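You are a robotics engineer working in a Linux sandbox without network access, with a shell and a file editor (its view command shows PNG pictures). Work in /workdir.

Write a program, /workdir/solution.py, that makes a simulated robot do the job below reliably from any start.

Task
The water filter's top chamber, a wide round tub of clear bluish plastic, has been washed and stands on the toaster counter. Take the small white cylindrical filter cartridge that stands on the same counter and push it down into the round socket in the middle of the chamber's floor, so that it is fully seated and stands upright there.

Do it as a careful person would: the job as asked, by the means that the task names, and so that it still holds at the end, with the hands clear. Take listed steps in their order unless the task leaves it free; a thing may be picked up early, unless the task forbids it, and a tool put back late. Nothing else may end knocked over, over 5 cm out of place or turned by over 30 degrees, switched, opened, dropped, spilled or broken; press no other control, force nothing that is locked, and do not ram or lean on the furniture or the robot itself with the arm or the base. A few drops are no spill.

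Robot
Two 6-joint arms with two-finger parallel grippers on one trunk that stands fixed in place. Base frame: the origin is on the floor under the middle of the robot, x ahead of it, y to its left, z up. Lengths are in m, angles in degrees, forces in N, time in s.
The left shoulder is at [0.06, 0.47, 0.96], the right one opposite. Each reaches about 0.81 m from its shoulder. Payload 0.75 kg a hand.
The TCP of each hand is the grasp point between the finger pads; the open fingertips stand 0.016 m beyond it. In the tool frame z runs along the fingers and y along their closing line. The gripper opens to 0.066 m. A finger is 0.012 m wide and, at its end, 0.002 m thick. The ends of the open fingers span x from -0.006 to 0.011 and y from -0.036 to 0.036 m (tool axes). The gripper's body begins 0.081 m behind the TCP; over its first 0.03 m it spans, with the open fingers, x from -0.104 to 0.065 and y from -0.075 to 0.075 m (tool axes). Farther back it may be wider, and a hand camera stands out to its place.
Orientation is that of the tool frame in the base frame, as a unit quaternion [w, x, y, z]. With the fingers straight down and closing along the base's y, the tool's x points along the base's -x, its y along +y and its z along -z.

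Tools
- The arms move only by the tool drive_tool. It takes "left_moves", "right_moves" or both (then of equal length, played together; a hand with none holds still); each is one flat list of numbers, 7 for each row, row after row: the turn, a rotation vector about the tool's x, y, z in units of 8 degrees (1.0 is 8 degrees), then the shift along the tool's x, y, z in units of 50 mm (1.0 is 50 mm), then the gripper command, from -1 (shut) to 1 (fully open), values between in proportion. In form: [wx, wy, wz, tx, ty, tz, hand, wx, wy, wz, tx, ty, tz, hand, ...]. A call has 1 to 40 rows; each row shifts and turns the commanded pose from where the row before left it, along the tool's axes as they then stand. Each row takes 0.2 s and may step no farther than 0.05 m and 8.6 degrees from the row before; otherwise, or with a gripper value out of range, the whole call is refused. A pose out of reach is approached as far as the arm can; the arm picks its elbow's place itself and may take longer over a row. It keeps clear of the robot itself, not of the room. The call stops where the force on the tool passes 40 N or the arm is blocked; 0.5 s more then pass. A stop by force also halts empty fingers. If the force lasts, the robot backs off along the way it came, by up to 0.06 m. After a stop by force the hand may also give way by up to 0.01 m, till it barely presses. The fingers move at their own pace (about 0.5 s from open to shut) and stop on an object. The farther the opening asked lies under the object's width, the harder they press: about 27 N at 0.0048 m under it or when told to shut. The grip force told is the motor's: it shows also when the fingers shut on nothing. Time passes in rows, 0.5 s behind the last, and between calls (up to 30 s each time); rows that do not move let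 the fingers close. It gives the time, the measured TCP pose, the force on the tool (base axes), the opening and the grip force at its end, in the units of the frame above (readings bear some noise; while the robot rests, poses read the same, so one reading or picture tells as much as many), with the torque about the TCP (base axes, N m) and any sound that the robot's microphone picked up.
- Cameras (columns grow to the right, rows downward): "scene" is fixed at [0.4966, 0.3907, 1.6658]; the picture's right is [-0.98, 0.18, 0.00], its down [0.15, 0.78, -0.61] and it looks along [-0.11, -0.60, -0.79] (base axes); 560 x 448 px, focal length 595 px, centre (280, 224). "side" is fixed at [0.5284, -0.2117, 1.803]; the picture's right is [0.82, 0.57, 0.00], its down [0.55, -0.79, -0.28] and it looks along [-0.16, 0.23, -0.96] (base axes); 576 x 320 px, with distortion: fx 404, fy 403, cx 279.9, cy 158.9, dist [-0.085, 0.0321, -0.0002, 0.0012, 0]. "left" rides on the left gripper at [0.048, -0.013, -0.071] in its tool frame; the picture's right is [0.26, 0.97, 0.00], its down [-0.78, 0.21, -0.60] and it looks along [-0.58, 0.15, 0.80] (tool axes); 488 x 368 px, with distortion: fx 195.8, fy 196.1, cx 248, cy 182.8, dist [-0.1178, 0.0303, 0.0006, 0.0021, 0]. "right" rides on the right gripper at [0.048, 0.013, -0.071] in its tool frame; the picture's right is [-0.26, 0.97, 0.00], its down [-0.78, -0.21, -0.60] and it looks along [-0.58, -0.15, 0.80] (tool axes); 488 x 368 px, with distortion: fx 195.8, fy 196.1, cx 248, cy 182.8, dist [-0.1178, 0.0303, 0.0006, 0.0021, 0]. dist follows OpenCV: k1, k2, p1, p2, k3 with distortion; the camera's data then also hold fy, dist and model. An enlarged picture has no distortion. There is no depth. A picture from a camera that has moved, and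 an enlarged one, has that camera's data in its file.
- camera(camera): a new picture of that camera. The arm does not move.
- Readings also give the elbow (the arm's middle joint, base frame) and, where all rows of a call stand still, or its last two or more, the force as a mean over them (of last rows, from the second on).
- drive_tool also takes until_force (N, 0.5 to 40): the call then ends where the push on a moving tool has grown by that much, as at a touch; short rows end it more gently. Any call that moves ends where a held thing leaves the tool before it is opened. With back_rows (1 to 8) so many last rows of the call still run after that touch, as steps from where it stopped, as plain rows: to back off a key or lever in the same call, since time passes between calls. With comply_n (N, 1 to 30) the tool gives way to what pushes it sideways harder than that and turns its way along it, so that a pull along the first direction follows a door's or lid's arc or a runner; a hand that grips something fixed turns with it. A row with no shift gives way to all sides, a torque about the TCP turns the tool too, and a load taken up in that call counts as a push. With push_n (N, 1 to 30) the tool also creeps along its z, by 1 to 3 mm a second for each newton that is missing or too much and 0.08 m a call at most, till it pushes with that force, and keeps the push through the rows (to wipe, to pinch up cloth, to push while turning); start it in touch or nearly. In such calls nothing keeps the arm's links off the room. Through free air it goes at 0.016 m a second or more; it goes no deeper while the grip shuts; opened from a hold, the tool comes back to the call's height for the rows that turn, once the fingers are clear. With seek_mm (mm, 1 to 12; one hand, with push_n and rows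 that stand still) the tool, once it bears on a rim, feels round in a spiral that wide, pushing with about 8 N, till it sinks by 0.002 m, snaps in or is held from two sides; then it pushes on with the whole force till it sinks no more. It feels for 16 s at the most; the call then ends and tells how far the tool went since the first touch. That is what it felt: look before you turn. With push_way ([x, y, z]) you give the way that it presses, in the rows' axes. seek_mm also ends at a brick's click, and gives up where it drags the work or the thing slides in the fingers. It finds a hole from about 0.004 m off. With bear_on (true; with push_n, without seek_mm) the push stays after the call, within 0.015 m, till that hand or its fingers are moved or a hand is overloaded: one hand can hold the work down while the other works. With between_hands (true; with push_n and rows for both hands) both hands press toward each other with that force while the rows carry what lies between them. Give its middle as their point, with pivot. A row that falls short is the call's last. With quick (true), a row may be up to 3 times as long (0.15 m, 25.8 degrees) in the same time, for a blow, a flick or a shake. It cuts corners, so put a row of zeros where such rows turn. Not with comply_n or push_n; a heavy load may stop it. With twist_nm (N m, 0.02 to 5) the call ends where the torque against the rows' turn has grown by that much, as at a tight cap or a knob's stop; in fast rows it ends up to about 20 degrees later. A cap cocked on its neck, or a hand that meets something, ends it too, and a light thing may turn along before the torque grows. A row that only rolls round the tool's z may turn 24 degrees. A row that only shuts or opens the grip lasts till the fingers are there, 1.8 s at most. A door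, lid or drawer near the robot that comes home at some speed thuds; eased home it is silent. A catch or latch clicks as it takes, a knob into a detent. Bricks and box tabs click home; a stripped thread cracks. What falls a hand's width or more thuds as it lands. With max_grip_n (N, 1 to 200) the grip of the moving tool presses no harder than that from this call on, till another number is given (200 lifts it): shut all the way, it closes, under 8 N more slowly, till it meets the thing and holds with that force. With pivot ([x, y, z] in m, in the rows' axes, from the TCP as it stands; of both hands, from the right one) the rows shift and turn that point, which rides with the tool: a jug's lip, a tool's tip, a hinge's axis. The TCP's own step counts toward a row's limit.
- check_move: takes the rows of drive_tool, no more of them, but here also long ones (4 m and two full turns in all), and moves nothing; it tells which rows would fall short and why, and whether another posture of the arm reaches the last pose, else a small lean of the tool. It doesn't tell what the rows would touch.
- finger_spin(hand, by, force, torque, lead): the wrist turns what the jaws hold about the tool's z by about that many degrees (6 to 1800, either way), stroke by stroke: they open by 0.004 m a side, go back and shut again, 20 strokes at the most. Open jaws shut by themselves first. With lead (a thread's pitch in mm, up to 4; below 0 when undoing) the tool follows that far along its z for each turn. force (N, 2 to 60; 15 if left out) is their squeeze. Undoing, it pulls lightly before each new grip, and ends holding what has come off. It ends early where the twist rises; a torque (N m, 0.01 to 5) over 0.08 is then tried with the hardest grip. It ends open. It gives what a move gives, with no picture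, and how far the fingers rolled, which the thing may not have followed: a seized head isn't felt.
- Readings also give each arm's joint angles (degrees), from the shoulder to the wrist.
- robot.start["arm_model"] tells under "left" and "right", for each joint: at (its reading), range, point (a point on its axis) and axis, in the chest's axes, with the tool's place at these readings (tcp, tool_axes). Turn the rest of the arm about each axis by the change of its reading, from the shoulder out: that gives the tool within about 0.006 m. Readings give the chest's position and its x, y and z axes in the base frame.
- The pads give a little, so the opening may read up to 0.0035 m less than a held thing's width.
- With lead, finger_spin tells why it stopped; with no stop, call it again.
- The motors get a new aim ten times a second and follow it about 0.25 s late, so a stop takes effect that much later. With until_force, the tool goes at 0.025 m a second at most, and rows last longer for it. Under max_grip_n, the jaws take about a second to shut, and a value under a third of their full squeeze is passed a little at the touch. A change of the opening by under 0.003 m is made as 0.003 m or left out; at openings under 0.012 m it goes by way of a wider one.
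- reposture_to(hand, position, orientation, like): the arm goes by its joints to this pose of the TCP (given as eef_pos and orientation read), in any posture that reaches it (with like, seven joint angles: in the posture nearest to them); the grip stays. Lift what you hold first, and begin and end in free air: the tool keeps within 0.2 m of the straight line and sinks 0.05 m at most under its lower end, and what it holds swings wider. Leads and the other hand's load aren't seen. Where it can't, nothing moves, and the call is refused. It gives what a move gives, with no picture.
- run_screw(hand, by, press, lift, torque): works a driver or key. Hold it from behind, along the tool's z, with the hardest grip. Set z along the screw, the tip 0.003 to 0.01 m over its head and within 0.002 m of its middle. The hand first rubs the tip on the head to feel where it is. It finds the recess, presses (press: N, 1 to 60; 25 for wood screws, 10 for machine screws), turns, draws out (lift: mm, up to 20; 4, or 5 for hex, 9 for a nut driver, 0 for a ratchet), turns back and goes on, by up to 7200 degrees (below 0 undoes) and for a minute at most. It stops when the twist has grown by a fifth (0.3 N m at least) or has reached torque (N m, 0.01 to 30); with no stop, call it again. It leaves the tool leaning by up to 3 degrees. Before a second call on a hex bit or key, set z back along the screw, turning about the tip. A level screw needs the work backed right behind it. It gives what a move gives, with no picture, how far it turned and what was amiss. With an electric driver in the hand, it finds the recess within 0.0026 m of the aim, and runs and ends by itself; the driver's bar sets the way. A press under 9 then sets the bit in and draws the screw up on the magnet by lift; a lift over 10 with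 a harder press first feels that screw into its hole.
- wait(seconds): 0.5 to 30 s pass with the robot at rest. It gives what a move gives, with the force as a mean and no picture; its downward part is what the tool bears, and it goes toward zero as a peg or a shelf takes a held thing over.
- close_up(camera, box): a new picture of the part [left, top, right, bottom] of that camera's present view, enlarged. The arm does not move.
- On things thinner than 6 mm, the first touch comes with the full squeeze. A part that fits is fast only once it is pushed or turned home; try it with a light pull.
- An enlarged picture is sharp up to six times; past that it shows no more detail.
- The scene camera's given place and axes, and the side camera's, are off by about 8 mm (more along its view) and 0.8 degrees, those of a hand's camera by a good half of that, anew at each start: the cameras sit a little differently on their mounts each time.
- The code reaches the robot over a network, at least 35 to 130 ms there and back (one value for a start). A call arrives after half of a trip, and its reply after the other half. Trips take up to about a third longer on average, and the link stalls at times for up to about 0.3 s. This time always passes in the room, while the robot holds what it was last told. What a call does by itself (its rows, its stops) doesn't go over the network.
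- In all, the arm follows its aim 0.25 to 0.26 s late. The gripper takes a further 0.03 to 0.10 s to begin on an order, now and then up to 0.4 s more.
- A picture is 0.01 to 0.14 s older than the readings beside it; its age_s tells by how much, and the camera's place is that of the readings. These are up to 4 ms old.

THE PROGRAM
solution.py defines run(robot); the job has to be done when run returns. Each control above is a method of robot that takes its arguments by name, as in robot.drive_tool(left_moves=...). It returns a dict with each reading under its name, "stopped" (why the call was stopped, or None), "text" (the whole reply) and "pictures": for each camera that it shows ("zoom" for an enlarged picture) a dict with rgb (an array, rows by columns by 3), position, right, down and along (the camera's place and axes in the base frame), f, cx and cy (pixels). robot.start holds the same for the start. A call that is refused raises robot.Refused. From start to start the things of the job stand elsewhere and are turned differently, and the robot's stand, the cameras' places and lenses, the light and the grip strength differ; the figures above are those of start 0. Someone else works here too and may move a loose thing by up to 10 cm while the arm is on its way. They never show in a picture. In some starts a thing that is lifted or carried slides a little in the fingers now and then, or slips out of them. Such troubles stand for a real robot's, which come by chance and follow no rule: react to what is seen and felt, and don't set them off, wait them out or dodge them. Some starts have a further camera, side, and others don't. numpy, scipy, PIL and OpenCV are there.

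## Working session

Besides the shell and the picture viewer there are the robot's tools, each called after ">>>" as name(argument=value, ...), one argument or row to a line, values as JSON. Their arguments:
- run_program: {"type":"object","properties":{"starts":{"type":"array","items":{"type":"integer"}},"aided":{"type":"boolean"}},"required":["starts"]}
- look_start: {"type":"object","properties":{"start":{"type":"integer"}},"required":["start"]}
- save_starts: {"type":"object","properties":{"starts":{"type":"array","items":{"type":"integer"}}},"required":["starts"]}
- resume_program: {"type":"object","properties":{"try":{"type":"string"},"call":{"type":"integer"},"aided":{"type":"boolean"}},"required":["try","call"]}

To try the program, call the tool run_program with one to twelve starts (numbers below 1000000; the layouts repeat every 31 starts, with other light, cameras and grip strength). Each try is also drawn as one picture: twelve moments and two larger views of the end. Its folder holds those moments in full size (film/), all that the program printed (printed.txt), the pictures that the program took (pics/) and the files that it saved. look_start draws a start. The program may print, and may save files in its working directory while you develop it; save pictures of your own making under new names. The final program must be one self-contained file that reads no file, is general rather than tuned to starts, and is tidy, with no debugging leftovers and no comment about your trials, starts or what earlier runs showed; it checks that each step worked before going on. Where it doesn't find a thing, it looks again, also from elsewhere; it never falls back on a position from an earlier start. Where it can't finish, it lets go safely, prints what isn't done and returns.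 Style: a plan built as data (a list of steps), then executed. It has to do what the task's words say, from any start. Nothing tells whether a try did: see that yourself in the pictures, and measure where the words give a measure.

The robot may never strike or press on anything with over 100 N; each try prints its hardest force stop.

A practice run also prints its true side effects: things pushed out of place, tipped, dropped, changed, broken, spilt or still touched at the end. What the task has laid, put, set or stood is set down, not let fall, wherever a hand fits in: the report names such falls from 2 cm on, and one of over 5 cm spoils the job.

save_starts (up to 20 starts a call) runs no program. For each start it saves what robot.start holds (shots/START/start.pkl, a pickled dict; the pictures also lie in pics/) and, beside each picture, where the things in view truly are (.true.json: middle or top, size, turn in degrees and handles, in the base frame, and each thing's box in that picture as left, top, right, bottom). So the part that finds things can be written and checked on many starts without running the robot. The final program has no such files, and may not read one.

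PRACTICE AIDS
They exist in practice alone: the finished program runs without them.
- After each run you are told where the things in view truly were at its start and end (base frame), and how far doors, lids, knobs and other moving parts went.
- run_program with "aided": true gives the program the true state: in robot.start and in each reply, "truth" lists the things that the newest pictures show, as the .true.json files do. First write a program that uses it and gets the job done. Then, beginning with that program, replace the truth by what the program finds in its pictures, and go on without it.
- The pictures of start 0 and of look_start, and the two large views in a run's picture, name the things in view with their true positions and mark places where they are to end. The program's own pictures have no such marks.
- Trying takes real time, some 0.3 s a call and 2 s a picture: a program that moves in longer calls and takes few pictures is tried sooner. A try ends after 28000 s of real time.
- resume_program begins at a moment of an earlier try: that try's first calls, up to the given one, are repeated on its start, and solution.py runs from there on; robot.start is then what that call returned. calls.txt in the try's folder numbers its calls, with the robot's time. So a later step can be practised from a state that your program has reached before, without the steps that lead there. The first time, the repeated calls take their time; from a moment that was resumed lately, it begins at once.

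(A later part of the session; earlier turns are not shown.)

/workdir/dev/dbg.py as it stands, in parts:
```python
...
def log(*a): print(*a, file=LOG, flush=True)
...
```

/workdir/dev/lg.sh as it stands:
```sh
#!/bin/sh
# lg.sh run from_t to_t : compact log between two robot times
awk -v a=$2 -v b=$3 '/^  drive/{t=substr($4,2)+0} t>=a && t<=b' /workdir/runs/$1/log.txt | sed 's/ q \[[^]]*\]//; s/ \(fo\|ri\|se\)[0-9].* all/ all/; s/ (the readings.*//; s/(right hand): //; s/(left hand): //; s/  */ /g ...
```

```bash
cd /workdir; cat > dev/fr.py <<'E'
import re,glob,sys,numpy as np,collections
pat=re.compile(r'drive (\w) n(\d+) t([\d.]+) .* D(\d+) F \[(.*?)\] w')
res=collections.defaultdict(list)
for f in sorted(glob.glob('runs/*/log.txt')):
    st=f.split('/')[1].split('start')[1]
    for l in open(f):
        m=pat.search(l)
        if not m or 'until' in l or 'push_n' in l: continue
        D=int(m[4])/1e3; F=np.array(eval(m[5]))
        if D>0.555 and D<0.6: res[(int(st),m[1])].append((D,np.linalg.norm(F),np.linalg.norm(F)*np.sqrt(0.306**2-D*D/4), F[0]))
for k,v in sorted(res.items()):
    v=np.array(v); e=v[v[:,3]<0]; f=v[v[:,3]>0]
    print(k,len(v),'ext',np.round(np.percentile(e[:,2],[70,90,100]),2) if len(e) else '', 'flex',np.round(np.percentile(f[:,2],[70,90,100]),2) if len(f) else '', 'Dmax %.3f Fmax %.1f'%(v[:,0].max(),v[:,1].max()))
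E
python3 dev/fr.py; dev/lg.sh 021_start9 140 175
```

```text
(0, 'l') 22 ext [2.86 3.03 3.4 ] flex [1.11 2.36 3.28] Dmax 0.594 Fmax 35.5
(0, 'r') 10 ext [3.19 3.4  3.6 ] flex [3.41 3.44 3.45] Dmax 0.587 Fmax 30.0
(1, 'r') 48 ext [2.95 3.26 3.48] flex [2.57 3.34 3.47] Dmax 0.589 Fmax 37.1
(2, 'l') 13 ext [2.39 2.52 2.58] flex [2.51 2.94 3.01] Dmax 0.593 Fmax 31.5
(2, 'r') 9 ext [2.57 3.04 3.45] flex [3.14 3.25 3.3 ] Dmax 0.598 Fmax 35.6
(3, 'r') 19 ext [2.41 2.66 2.81] flex [2.91 3.16 3.35] Dmax 0.599 Fmax 36.7
(5, 'l') 52 ext [3.06 3.2  3.49] flex [3.27 3.59 3.77] Dmax 0.598 Fmax 39.0
(5, 'r') 60 ext [2.6  2.88 2.99] flex [1.6  2.83 3.09] Dmax 0.597 Fmax 36.6
(7, 'r') 25 ext [2.82 2.91 3.11] flex [3.34 3.5  3.59] Dmax 0.597 Fmax 37.7
(9, 'l') 39 ext [2.63 2.87 3.01] flex [2.69 3.21 3.5 ] Dmax 0.599 Fmax 37.6
(10, 'r') 8 ext [2.85 2.93 2.99] flex [2.11 2.57 2.81] Dmax 0.593 Fmax 29.4
(13, 'r') 4 ext [2.87 2.97 3.02] flex [1.23 1.45 1.56] Dmax 0.596 Fmax 36.3
 drive l n4 t141.1 [ 494.4 -84.8 1013.6] [22.1 51.2 -0.1] D583 F [-16.5, 25.6, -5.3] w65.9 
see_cart [517.2 -99.1 915.8] [ 0.4 -0.3] [ 3. -0.2] all0.82 TRUE c [ 521. -100. 947.] tilt 0 c-k [ -89. -110. 0.]
 drive l n3 t142.7 [507.2 -92.5 985.6] [21.5 51. -0.2] D590 F [-18.0, 27.4, -4.3] w65.9 
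see_cart [517.7 -99.7 915.5] [ 0.1 -0.2] [ 2.7 -0.2] all0.85 TRUE c [ 521. -100. 947.] tilt 0 c-k [ -89. -110. 0.]
 drive l n3 t144.3 [512.3 -98.5 967.9] [21.5 51. -0. ] D595 F [-18.8, 26.8, -2.4] w65.9 
see_cart [517.7 -99.7 914.8] [ 0.2 -0.2] [ 2.7 -0.2] all0.84 TRUE c [ 521. -100. 947.] tilt 0 c-k [ -90. -110. 0.]
 drive l n1 t145.5 [511.5 -97.9 955.3] [21.3 50.4 0.3] D592 F [8.8, -17.5, 3.9] w65.9 
see_cart [ 518. -100. 914.3] [ 0.2 -0. ] [ 2.7 -0.2] all0.88 TRUE c [ 521. -100. 947.] tilt 0 c-k [ -91. -111. 0.]
 drive l n2 t146.9 [512.6 -96.8 951.1] [21.4 50.4 0.5] D592 F [10.9, -19.4, -0.3] w65.9 
see_cart [ 518.1 -100. 914.4] [0.1 0. ] [ 2.7 -0.2] all0.94 TRUE c [ 521. -100. 947.] tilt 0 c-k [ -92. -112. 0.]
 drive l n2 t148.3 [513.9 -96. 961.5] [21.6 50.7 0.3] D593 F [2.5, -5.0, -2.6] w65.9 
see_cart [517.9 -99.9 914.3] [ 0.2 -0. ] [ 2.7 -0.2] all0.80 TRUE c [ 521. -100. 947.] tilt 0 c-k [ -92. -112. 0.]
 drive l n1 t149.5 [514.5 -97. 964. ] [21.4 51. -0.1] D594 F [13.3, -22.3, 1.4] w65.9 
see_cart [517.6 -99.8 914.5] [0.4 0. ] [ 2.7 -0.2] all0.83 TRUE c [ 521. -100. 947.] tilt 0 c-k [ -92. -112. 0.]
 drive l n1 t150.7 [514.5 -96.8 960.7] [21.4 50.8 0.1] D594 F [19.0, -32.4, 0.1] w65.9 
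see_cart [518.3 -99.8 914.7] [ 0. -0.1] [ 2.7 -0.2] all0.83 TRUE c [ 521. -100. 947.] tilt 0 c-k [ -93. -112. 0.]
 drive l n2 t152.9 [513. -95.7 959.3] [21. 50.4 -0.2] D592 F [-3.8, 6.8, -2.0] w41.8 
held h43.1 [0.2 0.3 0.3] lean 50.9 roll -1.1 all0.85 TRUE c [521. -98. 948.] tilt 1 c-k [ -93. -110. 1.]
== done pick t 152.9 left 49 0.049
 drive l n3 t154.3 [511.5 -90.9 974.3] [21.1 50. 0.5] D592 F [5.0, -6.6, -8.7] w41.8 
held h42.9 [0.1 0.2 0.1] lean 50.9 roll -1.3 all0.85 TRUE c [520. -93. 964.] tilt 1 c-k [ -94. -105. 17.]
 drive l n10 t157.1 [ 493. -64.6 1088.8] [21.1 50.1 0.5] D600 F [8.2, -10.6, -4.6] w41.4 
held h35.9 [0.6 0.8 0.7] lean 48.5 roll -0.2 all0.92 TRUE c [ 500. -66. 1085.] tilt 2 c-k [-114. -78. 138.]
== done lift t 157.1 left
 drive l n10 t159.9 [ 483.5 71.7 1116.2] [16. 48.9 -0.8] D519 F [14.9, -17.3, 5.4] w41.4 
held h37.4 [0.7 0.9 0.8] lean 48.6 roll -0.2 all0.88 TRUE c [ 491. 70. 1111.] tilt 1 c-k [-123. 58. 164.]
see_tub [614.4 13.3 914.1] [ 2.7 -1. ] all0.99 TRUE [614. 12. 955.]
== done carry_to_tub t 159.9 left
 drive l n12 t163.2 [ 549.5 48.6 1084.2] [13. 50. -0.8] D555 F [-18.3, 16.9, -9.4] w41.4 
held h37.5 [0.6 0.8 0.6] lean 48.7 roll -0.1 all0.89 TRUE c [ 557. 46. 1079.] tilt 2 c-k [-57. 34. 132.]
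track foot [-59.9 33.1 132.2] tub [614.5 13. 913.5] [ 2.7 -1. ] gap 76.1 all0.95 TRUE c [ 557. 46. 1079.] tilt 2 c-k [-57. 34. 132.]
 drive l n9 t166.0 [ 593. 23.8 1032.4] [12.2 48.6 0.2] D584 F [-23.7, 20.5, -8.4] w41.0 
held h34.7 [0.5 0.9 0.6] lean 47.7 roll -0.0 all0.91 TRUE c [ 600. 22. 1030.] tilt 1 c-k [-14. 10. 83.]
track foot [-15.3 9.3 83.5] tub [613.6 12.8 913.1] [ 2.7 -1. ] gap 40.7 all0.93 TRUE c [ 600. 22. 1029.] tilt 1 c-k [-14. 10. 82.]
 drive l n5 t167.9 [ 609. 14.8 1004.4] [12. 48.5 0.3] D592 F [-25.4, 21.8, -7.3] w41.0 
held h34.8 [0.3 0.7 0.3] lean 47.7 roll -0.2 all0.91 TRUE c [ 616. 13. 1001.] tilt 1 c-k [ 2. 1. 54.]
track foot [ 1.2 0.8 55.2] tub [613.3 11.9 913.3] [ 2.7 -1. ] gap 28.7 all0.98 TRUE c [ 616. 13. 1001.] tilt 1 c-k [ 2. 1. 54.]
 drive l n2 t169.3 [610.4 14. 992.2] [11.9 48.5 0.3] D590 F [6.6, -6.3, 5.7] w41.0 
held h35.0 [0.4 0.7 0.4] lean 47.5 roll -0.2 all0.92 TRUE c [618. 12. 989.] tilt 1 c-k [ 4. 0. 42.]
track foot [ 2.5 -0.3 42.7] tub [613.3 12.3 913.4] [ 2.7 -1. ] gap 17.9 all0.95 TRUE c [618. 12. 989.] tilt 1 c-k [ 4. 0. 42.]
== done enter_tub t 169.3 left
!! SETBACK /lower_into_socket the cartridge sits too high in the fingers
 drive r n2 t170.6 [ 287.1 -449.4 1177.1] [24.9 46.1 2.2] D368 F [1.1, 0.8, 0.4] w65.9 
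== done withdraw t 170.6 right
 drive l n5 t172.2 [ 606.6 19.9 1037.4] [12.5 48.6 0.2] D598 F [-21.6, 20.2, -9.0] w41.0 
 drive l n9 t173.4 [ 601.2 22.6 1026.8] [12.6 46.7 0.7] D595 F [-23.8, 22.1, -10.2] w41.0 stopped in row 4 the force on the tool passed its limit at 40 N
!! SETBACK the left arm was stopped: stopped in row 4 the force on the tool passed its limit at 40 N
 drive r n2 t174.4 [ 287. -448.7 1177.2] [25.1 46.1 2.4] D368 F [3.2, -1.9, 2.2] w65.9 
== done withdraw t 174.4 right
```

```bash
cd /workdir; cat > dev/sl.py <<'E'
import re,glob,sys
for f in sorted(glob.glob('runs/%s_start*/log.txt'%sys.argv[1])):
    prev=None; t=0; out=[]
    for l in open(f):
        m=re.search(r'drive \w n\d+ t([\d.]+) \[(.*?)\].* w([\d.]+)',l)
        if m: t=float(m[1]); z=float(m[2].split()[2]); w=float(m[3])
        if m and w>55: prev=None
        m=re.match(r'held h([\d.-]+) \[(.*?)\] lean ([\d.-]+) roll ([\d.-]+).*TRUE c \[(.*?)\] tilt (\S+)',l)
        if m:
            h,le,ro=float(m[1]),float(m[3]),float(m[4]); cz=float(m[5].split()[2])
            if prev is None: out.append('| grip t%.0f h%.0f L%.0f'%(t,h,le))
            elif abs(h-prev[0])>2.2 or abs(le-prev[1])>1.5: out.append('t%.0f(z%.0f>%.0f) h%+.0f L%+.0f r%+.0f'%(t,prev[3],z,h-prev[0],le-prev[1],ro-prev[2]))
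            prev=(h,le,ro,z)
    print(f.split('/')[1],' '.join(out))
E
python3 dev/sl.py '0[12]?'
```

```text
013_start7 | grip t40 h42 L45 t46(z977>1086) h-4 L-6 r-1 t49(z1086>1096) h+11 L-9 r+0 t52(z1096>1099) h-2 L-1 r+0
014_start0 | grip t35 h40 L48
014_start1 | grip t40 h40 L48
014_start2 | grip t33 h40 L48
014_start3 | grip t36 h40 L49 t46(z1098>1093) h-6 L-0 r+0 t82(z1093>1007) h-2 L-0 r+0
014_start6 | grip t29 h40 L48 t57(z1077>1063) h-2 L-2 r-0 t80(z1063>986) h-3 L-1 r+0
014_start7 | grip t37 h41 L48 t40(z959>1023) h-3 L-1 r-0 t42(z1023>1078) h+16 L-10 r-1 t54(z1000>1077) h-4 L+1 r+1 t90(z1086>1079) h-3 L+0 r+0
015_start0 | grip t36 h35 L55
015_start1 | grip t47 h44 L45
015_start10 | grip t31 h44 L45
016_start0 | grip t36 h38 L45
016_start1 | grip t29 h41 L45
016_start13 | grip t32 h37 L40 t35(z953>970) h+15 L-2 r-1
017_start0 | grip t48 h39 L46
017_start1 | grip t42 h41 L45 t80(z964>988) h+28 L+1 r+0 t88(z988>988) h-0 L+9 r-2
017_start13 | grip t34 h38 L40 t41(z974>1082) h-4 L-3 r-1 t46(z1082>1069) h-4 L-2 r+0 t71(z953>995) h+40 L+6 r-0 t78(z995>994) h-1 L+13 r-1
018_start15 
019_start1 
020_start1 
021_start0 | grip t32 h39 L46 | grip t81 h38 L40 | grip t92 h38 L40
021_start2 | grip t29 h41 L44 t41(z1099>1086) h-8 L-4 r+0 | grip t88 h70 L40
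021_start3 | grip t44 h40 L42 t50(z977>1077) h+17 L-1 r+2 t69(z1013>999) h-3 L-2 r-0 | grip t81 h70 L43
021_start5 | grip t59 h42 L45 | grip t141 h34 L47 | grip t188 h47 L46 t205(z1012>998) h-0 L-2 r-0 | grip t220 h69 L44 | grip t259 h70 L44 t264(z992>992) h+0 L+4 r+0
021_start7 | grip t31 h37 L43 t37(z971>1080) h+19 L-18 r-2 t41(z1080>1109) h-0 L+5 r+2 | grip t91 h39 L42 t96(z974>1082) h+20 L-12 r-1 t108(z1061>1026) h-4 L-0 r+0
021_start9 | grip t28 h40 L45 t31(z956>982) h-4 L-2 r+0 | grip t105 h39 L45 | grip t153 h43 L51 t157(z974>1089) h-7 L-2 r+1 t166(z1084>1032) h-3 L-1 r+0 | grip t190 h32 L46 t194(z1101>1086) h-4 L-2 r-0
```

```bash
cd /workdir; ls runs/015_start1 runs/021_start7; for r in 015_start0 015_start1 015_start10 016_start0 016_start1 016_start13 017_start1 017_start13 021_start2 021_start3 021_start7; do echo "## $r"; grep -h 'TRUE c' runs/$r/log.txt | tail -1 | sed 's/.*TRUE/TRUE/'; tail -3 runs/$r/printed.txt | cut -c1-200; done
```

```text
runs/015_start1:
calls.txt
data.pkl
film
film.png
log.txt
pics
printed.txt
solution.py

runs/021_start7:
calls.txt
data.pkl
film
film.png
log.txt
pics
printed.txt
solution.py
## 015_start0
TRUE c [561.  59. 955.] tilt 0 c-k [-2. -2.  8.]
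the chamber is not where it was seen
## 015_start1
TRUE c [561.  10. 955.] tilt 0 c-k [1. 0. 8.]
the chamber is not where it was seen
## 015_start10
TRUE c [505.  38. 935.] tilt 88 c-k [-55.  28. -12.]
the chamber is not where it was seen
## 016_start0
TRUE c [471. -51. 948.] tilt 0 c-k [ -89. -111.    1.]
    raise Setback('there is no counter under the cartridge')
<run_path>.Setback: there is no counter under the cartridge

## 016_start1
TRUE c [561.   7. 962.] tilt 2 c-k [ 1. -3. 15.]
    raise Setback('the chamber is not where it was seen')
<run_path>.Setback: the chamber is not where it was seen

## 016_start13
TRUE c [512. -38. 955.] tilt 0 c-k [2. 2. 8.]
    raise Setback('the cartridge does not stand in the socket')
<run_path>.Setback: the cartridge does not stand in the socket

## 017_start1
TRUE c [564.  14. 955.] tilt 0 c-k [1. 1. 8.]
## 017_start13
TRUE c [511. -40. 955.] tilt 0 c-k [1. 0. 8.]
## 021_start2
TRUE c [561.   7. 955.] tilt 0 c-k [ 1. -3.  8.]
Setback: the right arm was stopped: stopped in row 1 (right hand): the force on the tool passed its limit at 40 N (the readings are from after the stop); the commanded pose is now the measured one.
Done: the cartridge is pressed home and stands upright in the socket.
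## 021_start3
TRUE c [559.   9. 955.] tilt 0 c-k [-1. -1.  8.]
Done: the cartridge is pressed home and stands upright in the socket.
## 021_start7
TRUE c [556.   8. 998.] tilt 7 c-k [-4. -2. 51.]
Setback: the cartridge cannot be reached.
Setback: the cartridge cannot be reached.
Not done: the cartridge is not seated in the socket.
```

```bash
cd /workdir; dev/lg.sh 021_start7 100 116; dev/lg.sh 021_start3 66 93
```

```text
 drive r n10 t102.9 [ 495.5 -18.6 1107.8] [12.7 36.5 1.1] D590 F [-19.8, -23.4, -15.4] w42.4 
held h58.8 [ 2.5 -0.7 1.5] lean 30.9 roll -0.7 all0.94 TRUE c [ 502. -21. 1077.] tilt 5 c-k [-58. -31. 130.]
track foot [-56. -29. 132.] tub [558.4 14.7 914.7] [-1.1 1.8] gap 100.8 all0.97 TRUE c [ 502. -21. 1077.] tilt 5 c-k [-58. -31. 130.]
 drive r n9 t105.7 [ 530. -0.4 1061.2] [13.1 39.3 1. ] D591 F [5.6, 5.8, 8.5] w42.4 
held h59.6 [ 2.9 -0.7 1.7] lean 31.0 roll -0.8 all0.96 TRUE c [ 538. -3. 1029.] tilt 8 c-k [-22. -13. 82.]
track foot [-18. -10.5 85.3] tub [557.4 15.5 914.5] [-1.1 1.8] gap 74.1 all0.96 TRUE c [ 538. -3. 1028.] tilt 8 c-k [-22. -13. 81.]
 drive r n5 t107.8 [ 548.6 11.5 1025.8] [13.3 38.3 0.5] D601 F [-22.4, -25.0, -10.7] w42.4 
held h55.5 [ 2.9 -0.4 1.7] lean 30.5 roll -0.3 all0.93 TRUE c [556. 8. 998.] tilt 7 c-k [-4. -2. 51.]
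track foot [-0.7 0.8 53.8] tub [557.7 15.5 914.5] [-1.1 1.8] gap 61.9 all0.94 TRUE c [556. 8. 998.] tilt 7 c-k [-4. -2. 51.]
 drive r n2 t109.5 [551.2 10.5 993. ] [12.8 36.9 0. ] D596 F [-23.7, -26.4, -9.5] w42.4 stopped in row 2 the force on the tool passed its limit at 40 N
!! SETBACK /enter_tub the right arm was stopped: stopped in row 2 the force on the tool passed its limit at 40 N
 drive r n2 t110.8 [550.9 11. 995.4] [13. 36.9 0.2] D597 F [-24.0, -25.2, -7.8] w57.5 
== done let_go t 110.8 right
 drive r n5 t112.4 [ 543.8 3.1 1018.9] [12.9 35.1 -0.2] D600 F [-9.8, -9.1, -9.9] w57.5 
 drive r n3 t113.6 [ 543.1 2.5 1030.7] [12.8 36.1 -0.3] D601 F [-1.1, -1.7, -9.2] w57.5 
 drive r n4 t67.1 [ 554.5 6.8 1013.3] [13.2 42.6 -1. ] D593 F [-21.4, -22.5, -8.2] w42.5 
held h56.0 [0.9 0.6 0.8] lean 41.6 roll 0.6 all0.96 TRUE c [559. 10. 990.] tilt 0 c-k [-1. 0. 43.]
track foot [-3.3 -0.5 44. ] tub [562.4 10.2 911.7] [-0.3 -0.9] gap 43.7 all1.00 TRUE c [559. 10. 990.] tilt 0 c-k [-1. 0. 43.]
 drive r n4 t69.0 [559.6 8.7 999.4] [13.2 41. -1.8] D599 F [-22.3, -22.9, -8.3] w42.2 
held h52.6 [1.1 0.2 1. ] lean 40.1 roll 0.1 all0.95 TRUE c [564. 11. 979.] tilt 1 c-k [ 4. 1. 32.]
track foot [ 3.6 -0.2 33.7] tub [560.9 10.2 911.2] [-0.3 -0.9] gap 40.9 all0.99 TRUE c [564. 11. 979.] tilt 1 c-k [ 4. 1. 32.]
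 drive r n2 t70.6 [558.9 8.8 989.2] [12.9 40.8 -2.3] D596 F [16.4, 16.2, 6.5] w42.2 
held h52.6 [ 0.9 -0. 0.7] lean 40.1 roll 0.1 all0.96 TRUE c [563. 10. 969.] tilt 2 c-k [ 3. 0. 22.]
track foot [ 4.3 -0.1 23.8] tub [560.1 9.6 911. ] [-0.3 -0.9] gap 30.7 all0.94 TRUE c [563. 10. 969.] tilt 2 c-k [ 3. 0. 22.]
 drive r n2 t72.1 [555.9 8.6 983.9] [13.6 39.9 -2.2] D596 F [19.3, 21.0, 3.3] w42.2 
held h53.2 [1.2 0. 1. ] lean 40.1 roll 0.2 all0.95 TRUE c [560. 10. 963.] tilt 2 c-k [ 0. 0. 16.]
track foot [-0.4 -1.3 17.9] tub [560.5 10.2 910.9] [-0.3 -0.9] gap 23.1 all0.94 TRUE c [560. 10. 963.] tilt 2 c-k [ 0. 0. 16.]
 drive r n3 t74.0 [554.7 9.5 976.1] [13.3 40.3 -1.8] D591 F [24.1, 25.5, 4.8] w42.2 
held h52.4 [1.2 0.4 1. ] lean 40.0 roll 0.3 all0.93 TRUE c [558. 11. 956.] tilt 1 c-k [-2. 1. 9.]
track foot [-1.5 0.1 10.7] tub [560.3 10.6 911.1] [-0.3 -0.9] gap 12.6 fl0.98 all0.98 TRUE c [558. 11. 956.] tilt 1 c-k [-2. 1. 9.]
== done lower_into_socket t 74.0 right
 drive r n2 t75.9 [554.3 9.2 975.6] [13.4 40.3 -1.7] D591 F [21.1, 21.9, 3.6] w58.3 
== done let_go t 75.9 right
 drive r n3 t77.2 [553.5 9.8 994.7] [12.9 42.4 -0.1] D588 F [22.8, 26.2, 4.2] w58.3 
track foot None tub [560.8 10.8 911.3] [-0.3 -0.9] gap 27.7 all0.97 TRUE c [559. 10. 955.] tilt 0 c-k [-1. 0. 8.]
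see_cart [559.2 10.5 921.9] [-0.7 0. ] [-0.3 -0.9] all0.92 TRUE c [559. 10. 955.] tilt 0 c-k [-1. 0. 8.]
 drive r n1 t78.9 [553.5 8.1 990. ] [13.1 43. 0.2] D584 F [21.0, 23.9, 2.9] w58.3 
see_cart [559.1 10.1 921.8] [-0.8 0.2] [-0.3 -0.9] all0.96 TRUE c [559. 10. 955.] tilt 0 c-k [-1. 0. 8.]
 drive r n2 t80.6 [554.8 6.7 994.3] [13.3 43.7 0.4] D583 F [3.0, 3.2, -0.3] w20.8 
held h70.5 [1.3 0.4 1.2] lean 43.0 roll -1.1 all0.89 TRUE c [558. 9. 956.] tilt 0 c-k [-2. -1. 9.]
track foot [-1.4 -1.5 11. ] tub [560.5 10.2 911.3] [-0.3 -0.9] gap 26.8 all1.00 TRUE c [558. 9. 956.] tilt 0 c-k [-2. -1. 9.]
== done hold_knob t 80.6 right
== done lower_into_socket t 80.6 right
 drive r n40 t82.5 [555.5 7.1 993.8] [13.2 44.2 0.5] D582 F [17.0, 20.7, 8.5] w20.8 stopped in row 3 the force on the tool changed by as much as was asked; the commanded 
held h70.1 [1.2 0.4 1.1] lean 43.8 roll -1.0 all0.93 TRUE c [559. 10. 956.] tilt 0 c-k [-1. 0. 9.]
track foot [-1.4 -1.1 10.9] tub [560.8 10.3 911.3] [-0.3 -0.9] gap 25.6 all0.96 TRUE c [559. 10. 956.] tilt 0 c-k [-1. 0. 9.]
== done press t 82.5 right
 drive r n2 t84.2 [555.3 6.1 985.1] [13.2 44.1 0.1] D579 F [17.8, 16.6, 4.3] w57.7 
== done let_go t 84.2 right
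 drive r n6 t86.1 [ 553.5 3.5 1050.6] [13.3 45.5 0.6] D594 F [-20.9, -21.4, -9.3] w57.7 
 drive r n2 t87.2 [ 555.3 7. 1038.8] [13.1 43.9 0.3] D598 F [-21.2, -21.8, -9.1] w57.7 
 drive r n8 t89.4 [ 516.8 -21. 1076. ] [13.6 42.5 -0.1] D576 F [18.1, 20.8, 5.6] w57.7 
 drive r n3 t90.7 [ 511.3 -23.7 1094.1] [14.1 43.9 -0.1] D575 F [13.1, 14.6, 2.1] w57.7 
 drive r n2 t92.0 [ 510.9 -23.7 1094.4] [14.2 43.9 -0.1] D575 F [10.7, 11.4, 0.3] w65.7 
== done withdraw t 92.0 right
track foot None tub [562.2 11.6 911.6] [-0.3 -0.9] gap 91.7 all0.92 TRUE c [559. 9. 955.] tilt 0 c-k [-1. -1. 8.]
see_cart [559.9 9.3 926.2] [-1.4 -0.4] [-0.3 -0.9] all0.83 TRUE c [559. 9. 955.] tilt 0 c-k [-1. -1. 8.]
== done inspect t 92.0 right
```

```bash
cd /workdir; grep -l push_n runs/*/calls.txt runs/*/log.txt dev/*.py; cat dev/exp6.py; grep -h -A3 -B3 until_force runs/017_start1/log.txt runs/017_start13/log.txt| sed 's/ q \[[^]]*\]//; s/ \(fo\|ri\|se\)[0-9].* all/ all/' | cut -c1-220
```

```text
dev/collect.py
dev/fr.py


def run(robot):
    job = Job(robot)
    arm = job.arms[0]
    arm.grip = SHUT
    p0, a0 = arm.place, arm.axes
    way = ahead(a0)
    log('START', arm.force, job.reply['right_wrist_torque'])
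    for k in range(12):
        n = 4
        rows = []
        aim = arm.aim
        for i in range(n):
            t = np.array([0, -0.13 * 10 / n, 0])
            rows.append((t, aim.T @ (-0.01 * UP - 0.0022 * way) / n))
            aim = aim @ turn(np.radians(t))
        st = arm.drive(rows)
        robot.camera(camera='right')
        log('PUSH', k, (arm.place - p0) * 1e3, 'fw %.1f' % ((arm.place - p0) @ way * 1e3), arm.angles(arm.place, arm.axes), arm.force, job.reply['right_wrist_torque'], trs(), tr('filter top chamber')[0], st)
        if st: break

    arm.set_grip(LOOSE)
    arm.shift(0.08 * UP - 0.03 * way, 8)
track foot [ 0.   1.5 11.3] tub [566.    1.7 906.4] [ 3.9 -0.4] gap 28.3 all0.97 TRUE c [561.  11. 956.] tilt 0 c-k [1. 1. 9.]
== done hold_knob t 79.9 right
== done lower_into_socket t 79.9 right
  drive r n40 t87.5 [570.1   6.8 987.5] [12.4 52.7  0.6] D572 F [5.1, 4.5, 1.3] w20.3 stopped in row 31 (right hand): the force on the tool passed its limit at 40 N (the readings are from after the stop); the commanded p
held h68.7 [ 1.5 -1.   2.2] lean 54.8 roll -1.2 all0.83 TRUE c [566.  16. 957.] tilt 3 c-k [ 3.  3. 10.]
track foot [ 0.8  1.6 12.5] tub [570.8   4.  905.8] [ 3.9 -0.4] gap 19.4 all0.99 TRUE c [566.  16. 956.] tilt 3 c-k [3. 3. 9.]
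== done press t 87.5 right
--
track foot [-0.1 -3.6 12. ] tub [509.5 -34.5 911. ] [0.5 0.9] gap 37.2 all0.98 TRUE c [511. -43. 956.] tilt 1 c-k [ 1. -3.  9.]
== done hold_knob t 70.9 right
== done lower_into_socket t 70.9 right
  drive r n40 t78.2 [508.5 -35.4 994.1] [12.  48.2  1.5] D506 F [-5.2, -6.2, -0.1] w21.8 stopped in row 31 (right hand): the force on the tool changed by as much as was asked; the commanded pose now lies on the row's lin
held h69.0 [-0.3 -0.1 -0.4] lean 52.2 roll -1.4 all0.83 TRUE c [515. -39. 957.] tilt 5 c-k [ 5.  1. 10.]
track foot [ 1.6 -1.4 12.9] tub [508.2 -33.2 911.2] [0.5 0.9] gap 25.6 all0.92 TRUE c [515. -39. 957.] tilt 5 c-k [ 5.  1. 10.]
== done press t 78.2 right
```

```bash
cd /workdir; grep -h -i 'sound\|hear\|click\|thud' runs/*/log.txt runs/*/calls.txt runs/*/printed.txt | cut -c1-260 | head; tail -12 runs/017_start1/calls.txt | cut -c1-250
```

```text
82 80.2 s close_up
83 80.8 s camera
84 87.5 s drive_tool
85 87.6 s close_up
86 88.2 s camera
87 89.8 s drive_tool
88 91.5 s drive_tool
89 93.7 s drive_tool
90 95.1 s drive_tool
91 95.2 s camera
92 95.3 s close_up
93 98.9 s drive_tool
```

```bash
cd /workdir; tail -22 runs/015_start10/log.txt | sed 's/ q \[[^]]*\]//; s/ \(fo\|ri\|se\)[0-9].* all/ all/' | cut -c1-200; echo; tail -16 runs/015_start1/log.txt | sed 's/ q \[[^]]*\]//; s/ \(fo\|ri\|se\)[0-9].* all/ all/' | cut -c1-200
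```

```text
held h43.6 [ 1.7 -0.7  1.6] lean 44.7 roll 0.7 all0.85 TRUE c [ 483.  -38. 1080.] tilt 2 c-k [-77. -48. 133.]
track foot [-80.4 -46.8 133.9] tub [562.7   6.9 913.7] [-3.6 -1.9] gap 75.5 all0.93 TRUE c [ 483.  -38. 1080.] tilt 2 c-k [-77. -48. 133.]
  drive r n7 t43.0 [ 517.7  -19.3 1070.8] [13.  44.6 -0.5] D563 F [-15.9, -17.1, -8.6] w41.8   
held h43.6 [ 1.7 -0.7  1.7] lean 44.8 roll 0.6 all0.91 TRUE c [ 523.  -16. 1058.] tilt 1 c-k [-37. -26. 111.]
track foot [-40.4 -25.3 112.4] tub [560.7   7.1 913.3] [-3.6 -1.5] gap 73.6 all0.92 TRUE c [ 523.  -16. 1058.] tilt 1 c-k [-37. -26. 111.]
  drive r n6 t45.0 [ 535.3   -7.3 1027.1] [13.2 44.1 -1. ] D566 F [-15.1, -16.9, -4.5] w41.4   
held h42.8 [ 1.7 -0.5  1.6] lean 43.7 roll 0.3 all0.96 TRUE c [ 540.   -4. 1015.] tilt 0 c-k [-20. -14.  68.]
track foot [-22.2 -13.6  69.7] tub [561.3   7.2 913.1] [-3.7 -1.7] gap 37.1 all0.89 TRUE c [ 540.   -4. 1015.] tilt 0 c-k [-20. -14.  68.]
  drive r n5 t46.7 [554.5   4.2 997.5] [13.3 44.2 -0.3] D575 F [-18.6, -19.0, -5.3] w41.4   
held h42.6 [ 2.  -0.3  1.9] lean 43.6 roll 0.4 all0.95 TRUE c [558.   8. 985.] tilt 1 c-k [-2. -2. 38.]
track foot [-4.8 -0.7 40.1] tub [563.2   6.  913.4] [-4.2 -2.8] gap 31.3 all0.84 TRUE c [558.   8. 985.] tilt 1 c-k [-2. -2. 38.]
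  drive r n4 t48.2 [561.8   6.2 986. ] [13.  44.1 -0.3] D580 F [-20.5, -20.3, -5.4] w41.4   
held h42.6 [ 1.8 -0.6  1.7] lean 43.8 roll 0.3 all0.89 TRUE c [565.  10. 974.] tilt 2 c-k [ 5.  0. 27.]
  drive r n2 t49.5 [561.9   6.1 987.4] [13.1 43.9 -0.3] D581 F [-19.1, -19.3, -5.1] w65.4   
  drive r n7 t51.5 [ 557.4   -0.  1024.8] [13.1 42.5 -0.6] D591 F [-8.1, -7.4, -7.2] w65.4   
  drive r n3 t52.6 [ 557.8   -0.1 1037.4] [13.1 43.4 -0.4] D593 F [4.7, 2.3, -3.4] w65.4   
  drive r n6 t54.4 [ 521.4  -21.9 1089.5] [13.7 44.2 -0.2] D575 F [18.4, 18.6, 5.8] w65.4   
== done release t 54.4
see_tub [560.    9.5 914.2] [-2.8 -1.4] all0.90 TRUE [560.  10. 955.]
see_cart False [-2.8 -1.4] all0.39 TRUE c [505.  38. 935.] tilt 88 c-k [-55.  28. -12.]
== done verify t 54.4
  drive r n13 t58.0 [ 284.9 -453.2 1177.8] [23.2 44.2  1.8] D382 F [4.5, 2.6, 2.8] w65.4   

held h44.5 [ 0.2 -1.   0.2] lean 45.1 roll 0.3 all0.89 TRUE c [ 540.   -1. 1018.] tilt 1 c-k [-20. -11.  71.]
track foot [-21.6 -11.3  73.6] tub [566.    2.2 906.3] [ 3.4 -0.8] gap 42.5 all0.94 TRUE c [ 540.   -1. 1018.] tilt 1 c-k [-20. -11.  71.]
  drive r n5 t65.6 [553.9  -5.8 985.8] [12.9 44.5 -0.4] D577 F [-17.6, -18.7, -3.3] w41.9   
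held h44.2 [ 0.  -1.3  0. ] lean 45.3 roll 0.0 all0.88 TRUE c [555.   4. 979.] tilt 1 c-k [-5. -6. 32.]
track foot [-7.4 -6.3 34.1] tub [566.9   1.6 906.2] [ 3.3 -1.4] gap 22.4 all0.83 TRUE c [555.   4. 979.] tilt 1 c-k [-5. -6. 32.]
  drive r n3 t67.2 [562.9   1.3 978.4] [13.3 45.6  0.1] D584 F [-23.9, -25.2, -6.7] w41.9   
held h44.1 [ 0.2 -1.   0.2] lean 45.2 roll 0.3 all0.86 TRUE c [563.  11. 972.] tilt 2 c-k [ 3.  1. 25.]
  drive r n2 t68.9 [563.3   1.9 979.5] [13.3 45.9  0.1] D584 F [-5.9, -4.0, 1.4] w65.9   
  drive r n7 t71.0 [ 565.5    2.1 1038.3] [13.3 46.4  0.3] D603 F [-16.3, -17.8, -5.1] w65.9   
  drive r n6 t72.8 [ 530.6  -17.4 1066.3] [14.2 44.2 -0.5] D587 F [23.1, 24.6, 8.5] w65.9   
  drive r n2 t73.8 [ 524.2  -23.3 1088.6] [14.1 45.4  0.1] D585 F [23.0, 26.9, 11.1] w65.9   
== done release t 73.8
see_tub [565.    3.9 906.2] [ 4.2 -0.8] all0.79 TRUE [560.  10. 955.]
see_cart [562.6   1.5 920.2] [3.7 0.2] all0.83 TRUE c [561.  10. 955.] tilt 0 c-k [1. 0. 8.]
== done verify t 73.8
  drive r n13 t77.8 [ 288.2 -449.8 1193.3] [24.4 45.1  2.3] D389 F [5.0, 4.9, 9.3] w65.9   
```

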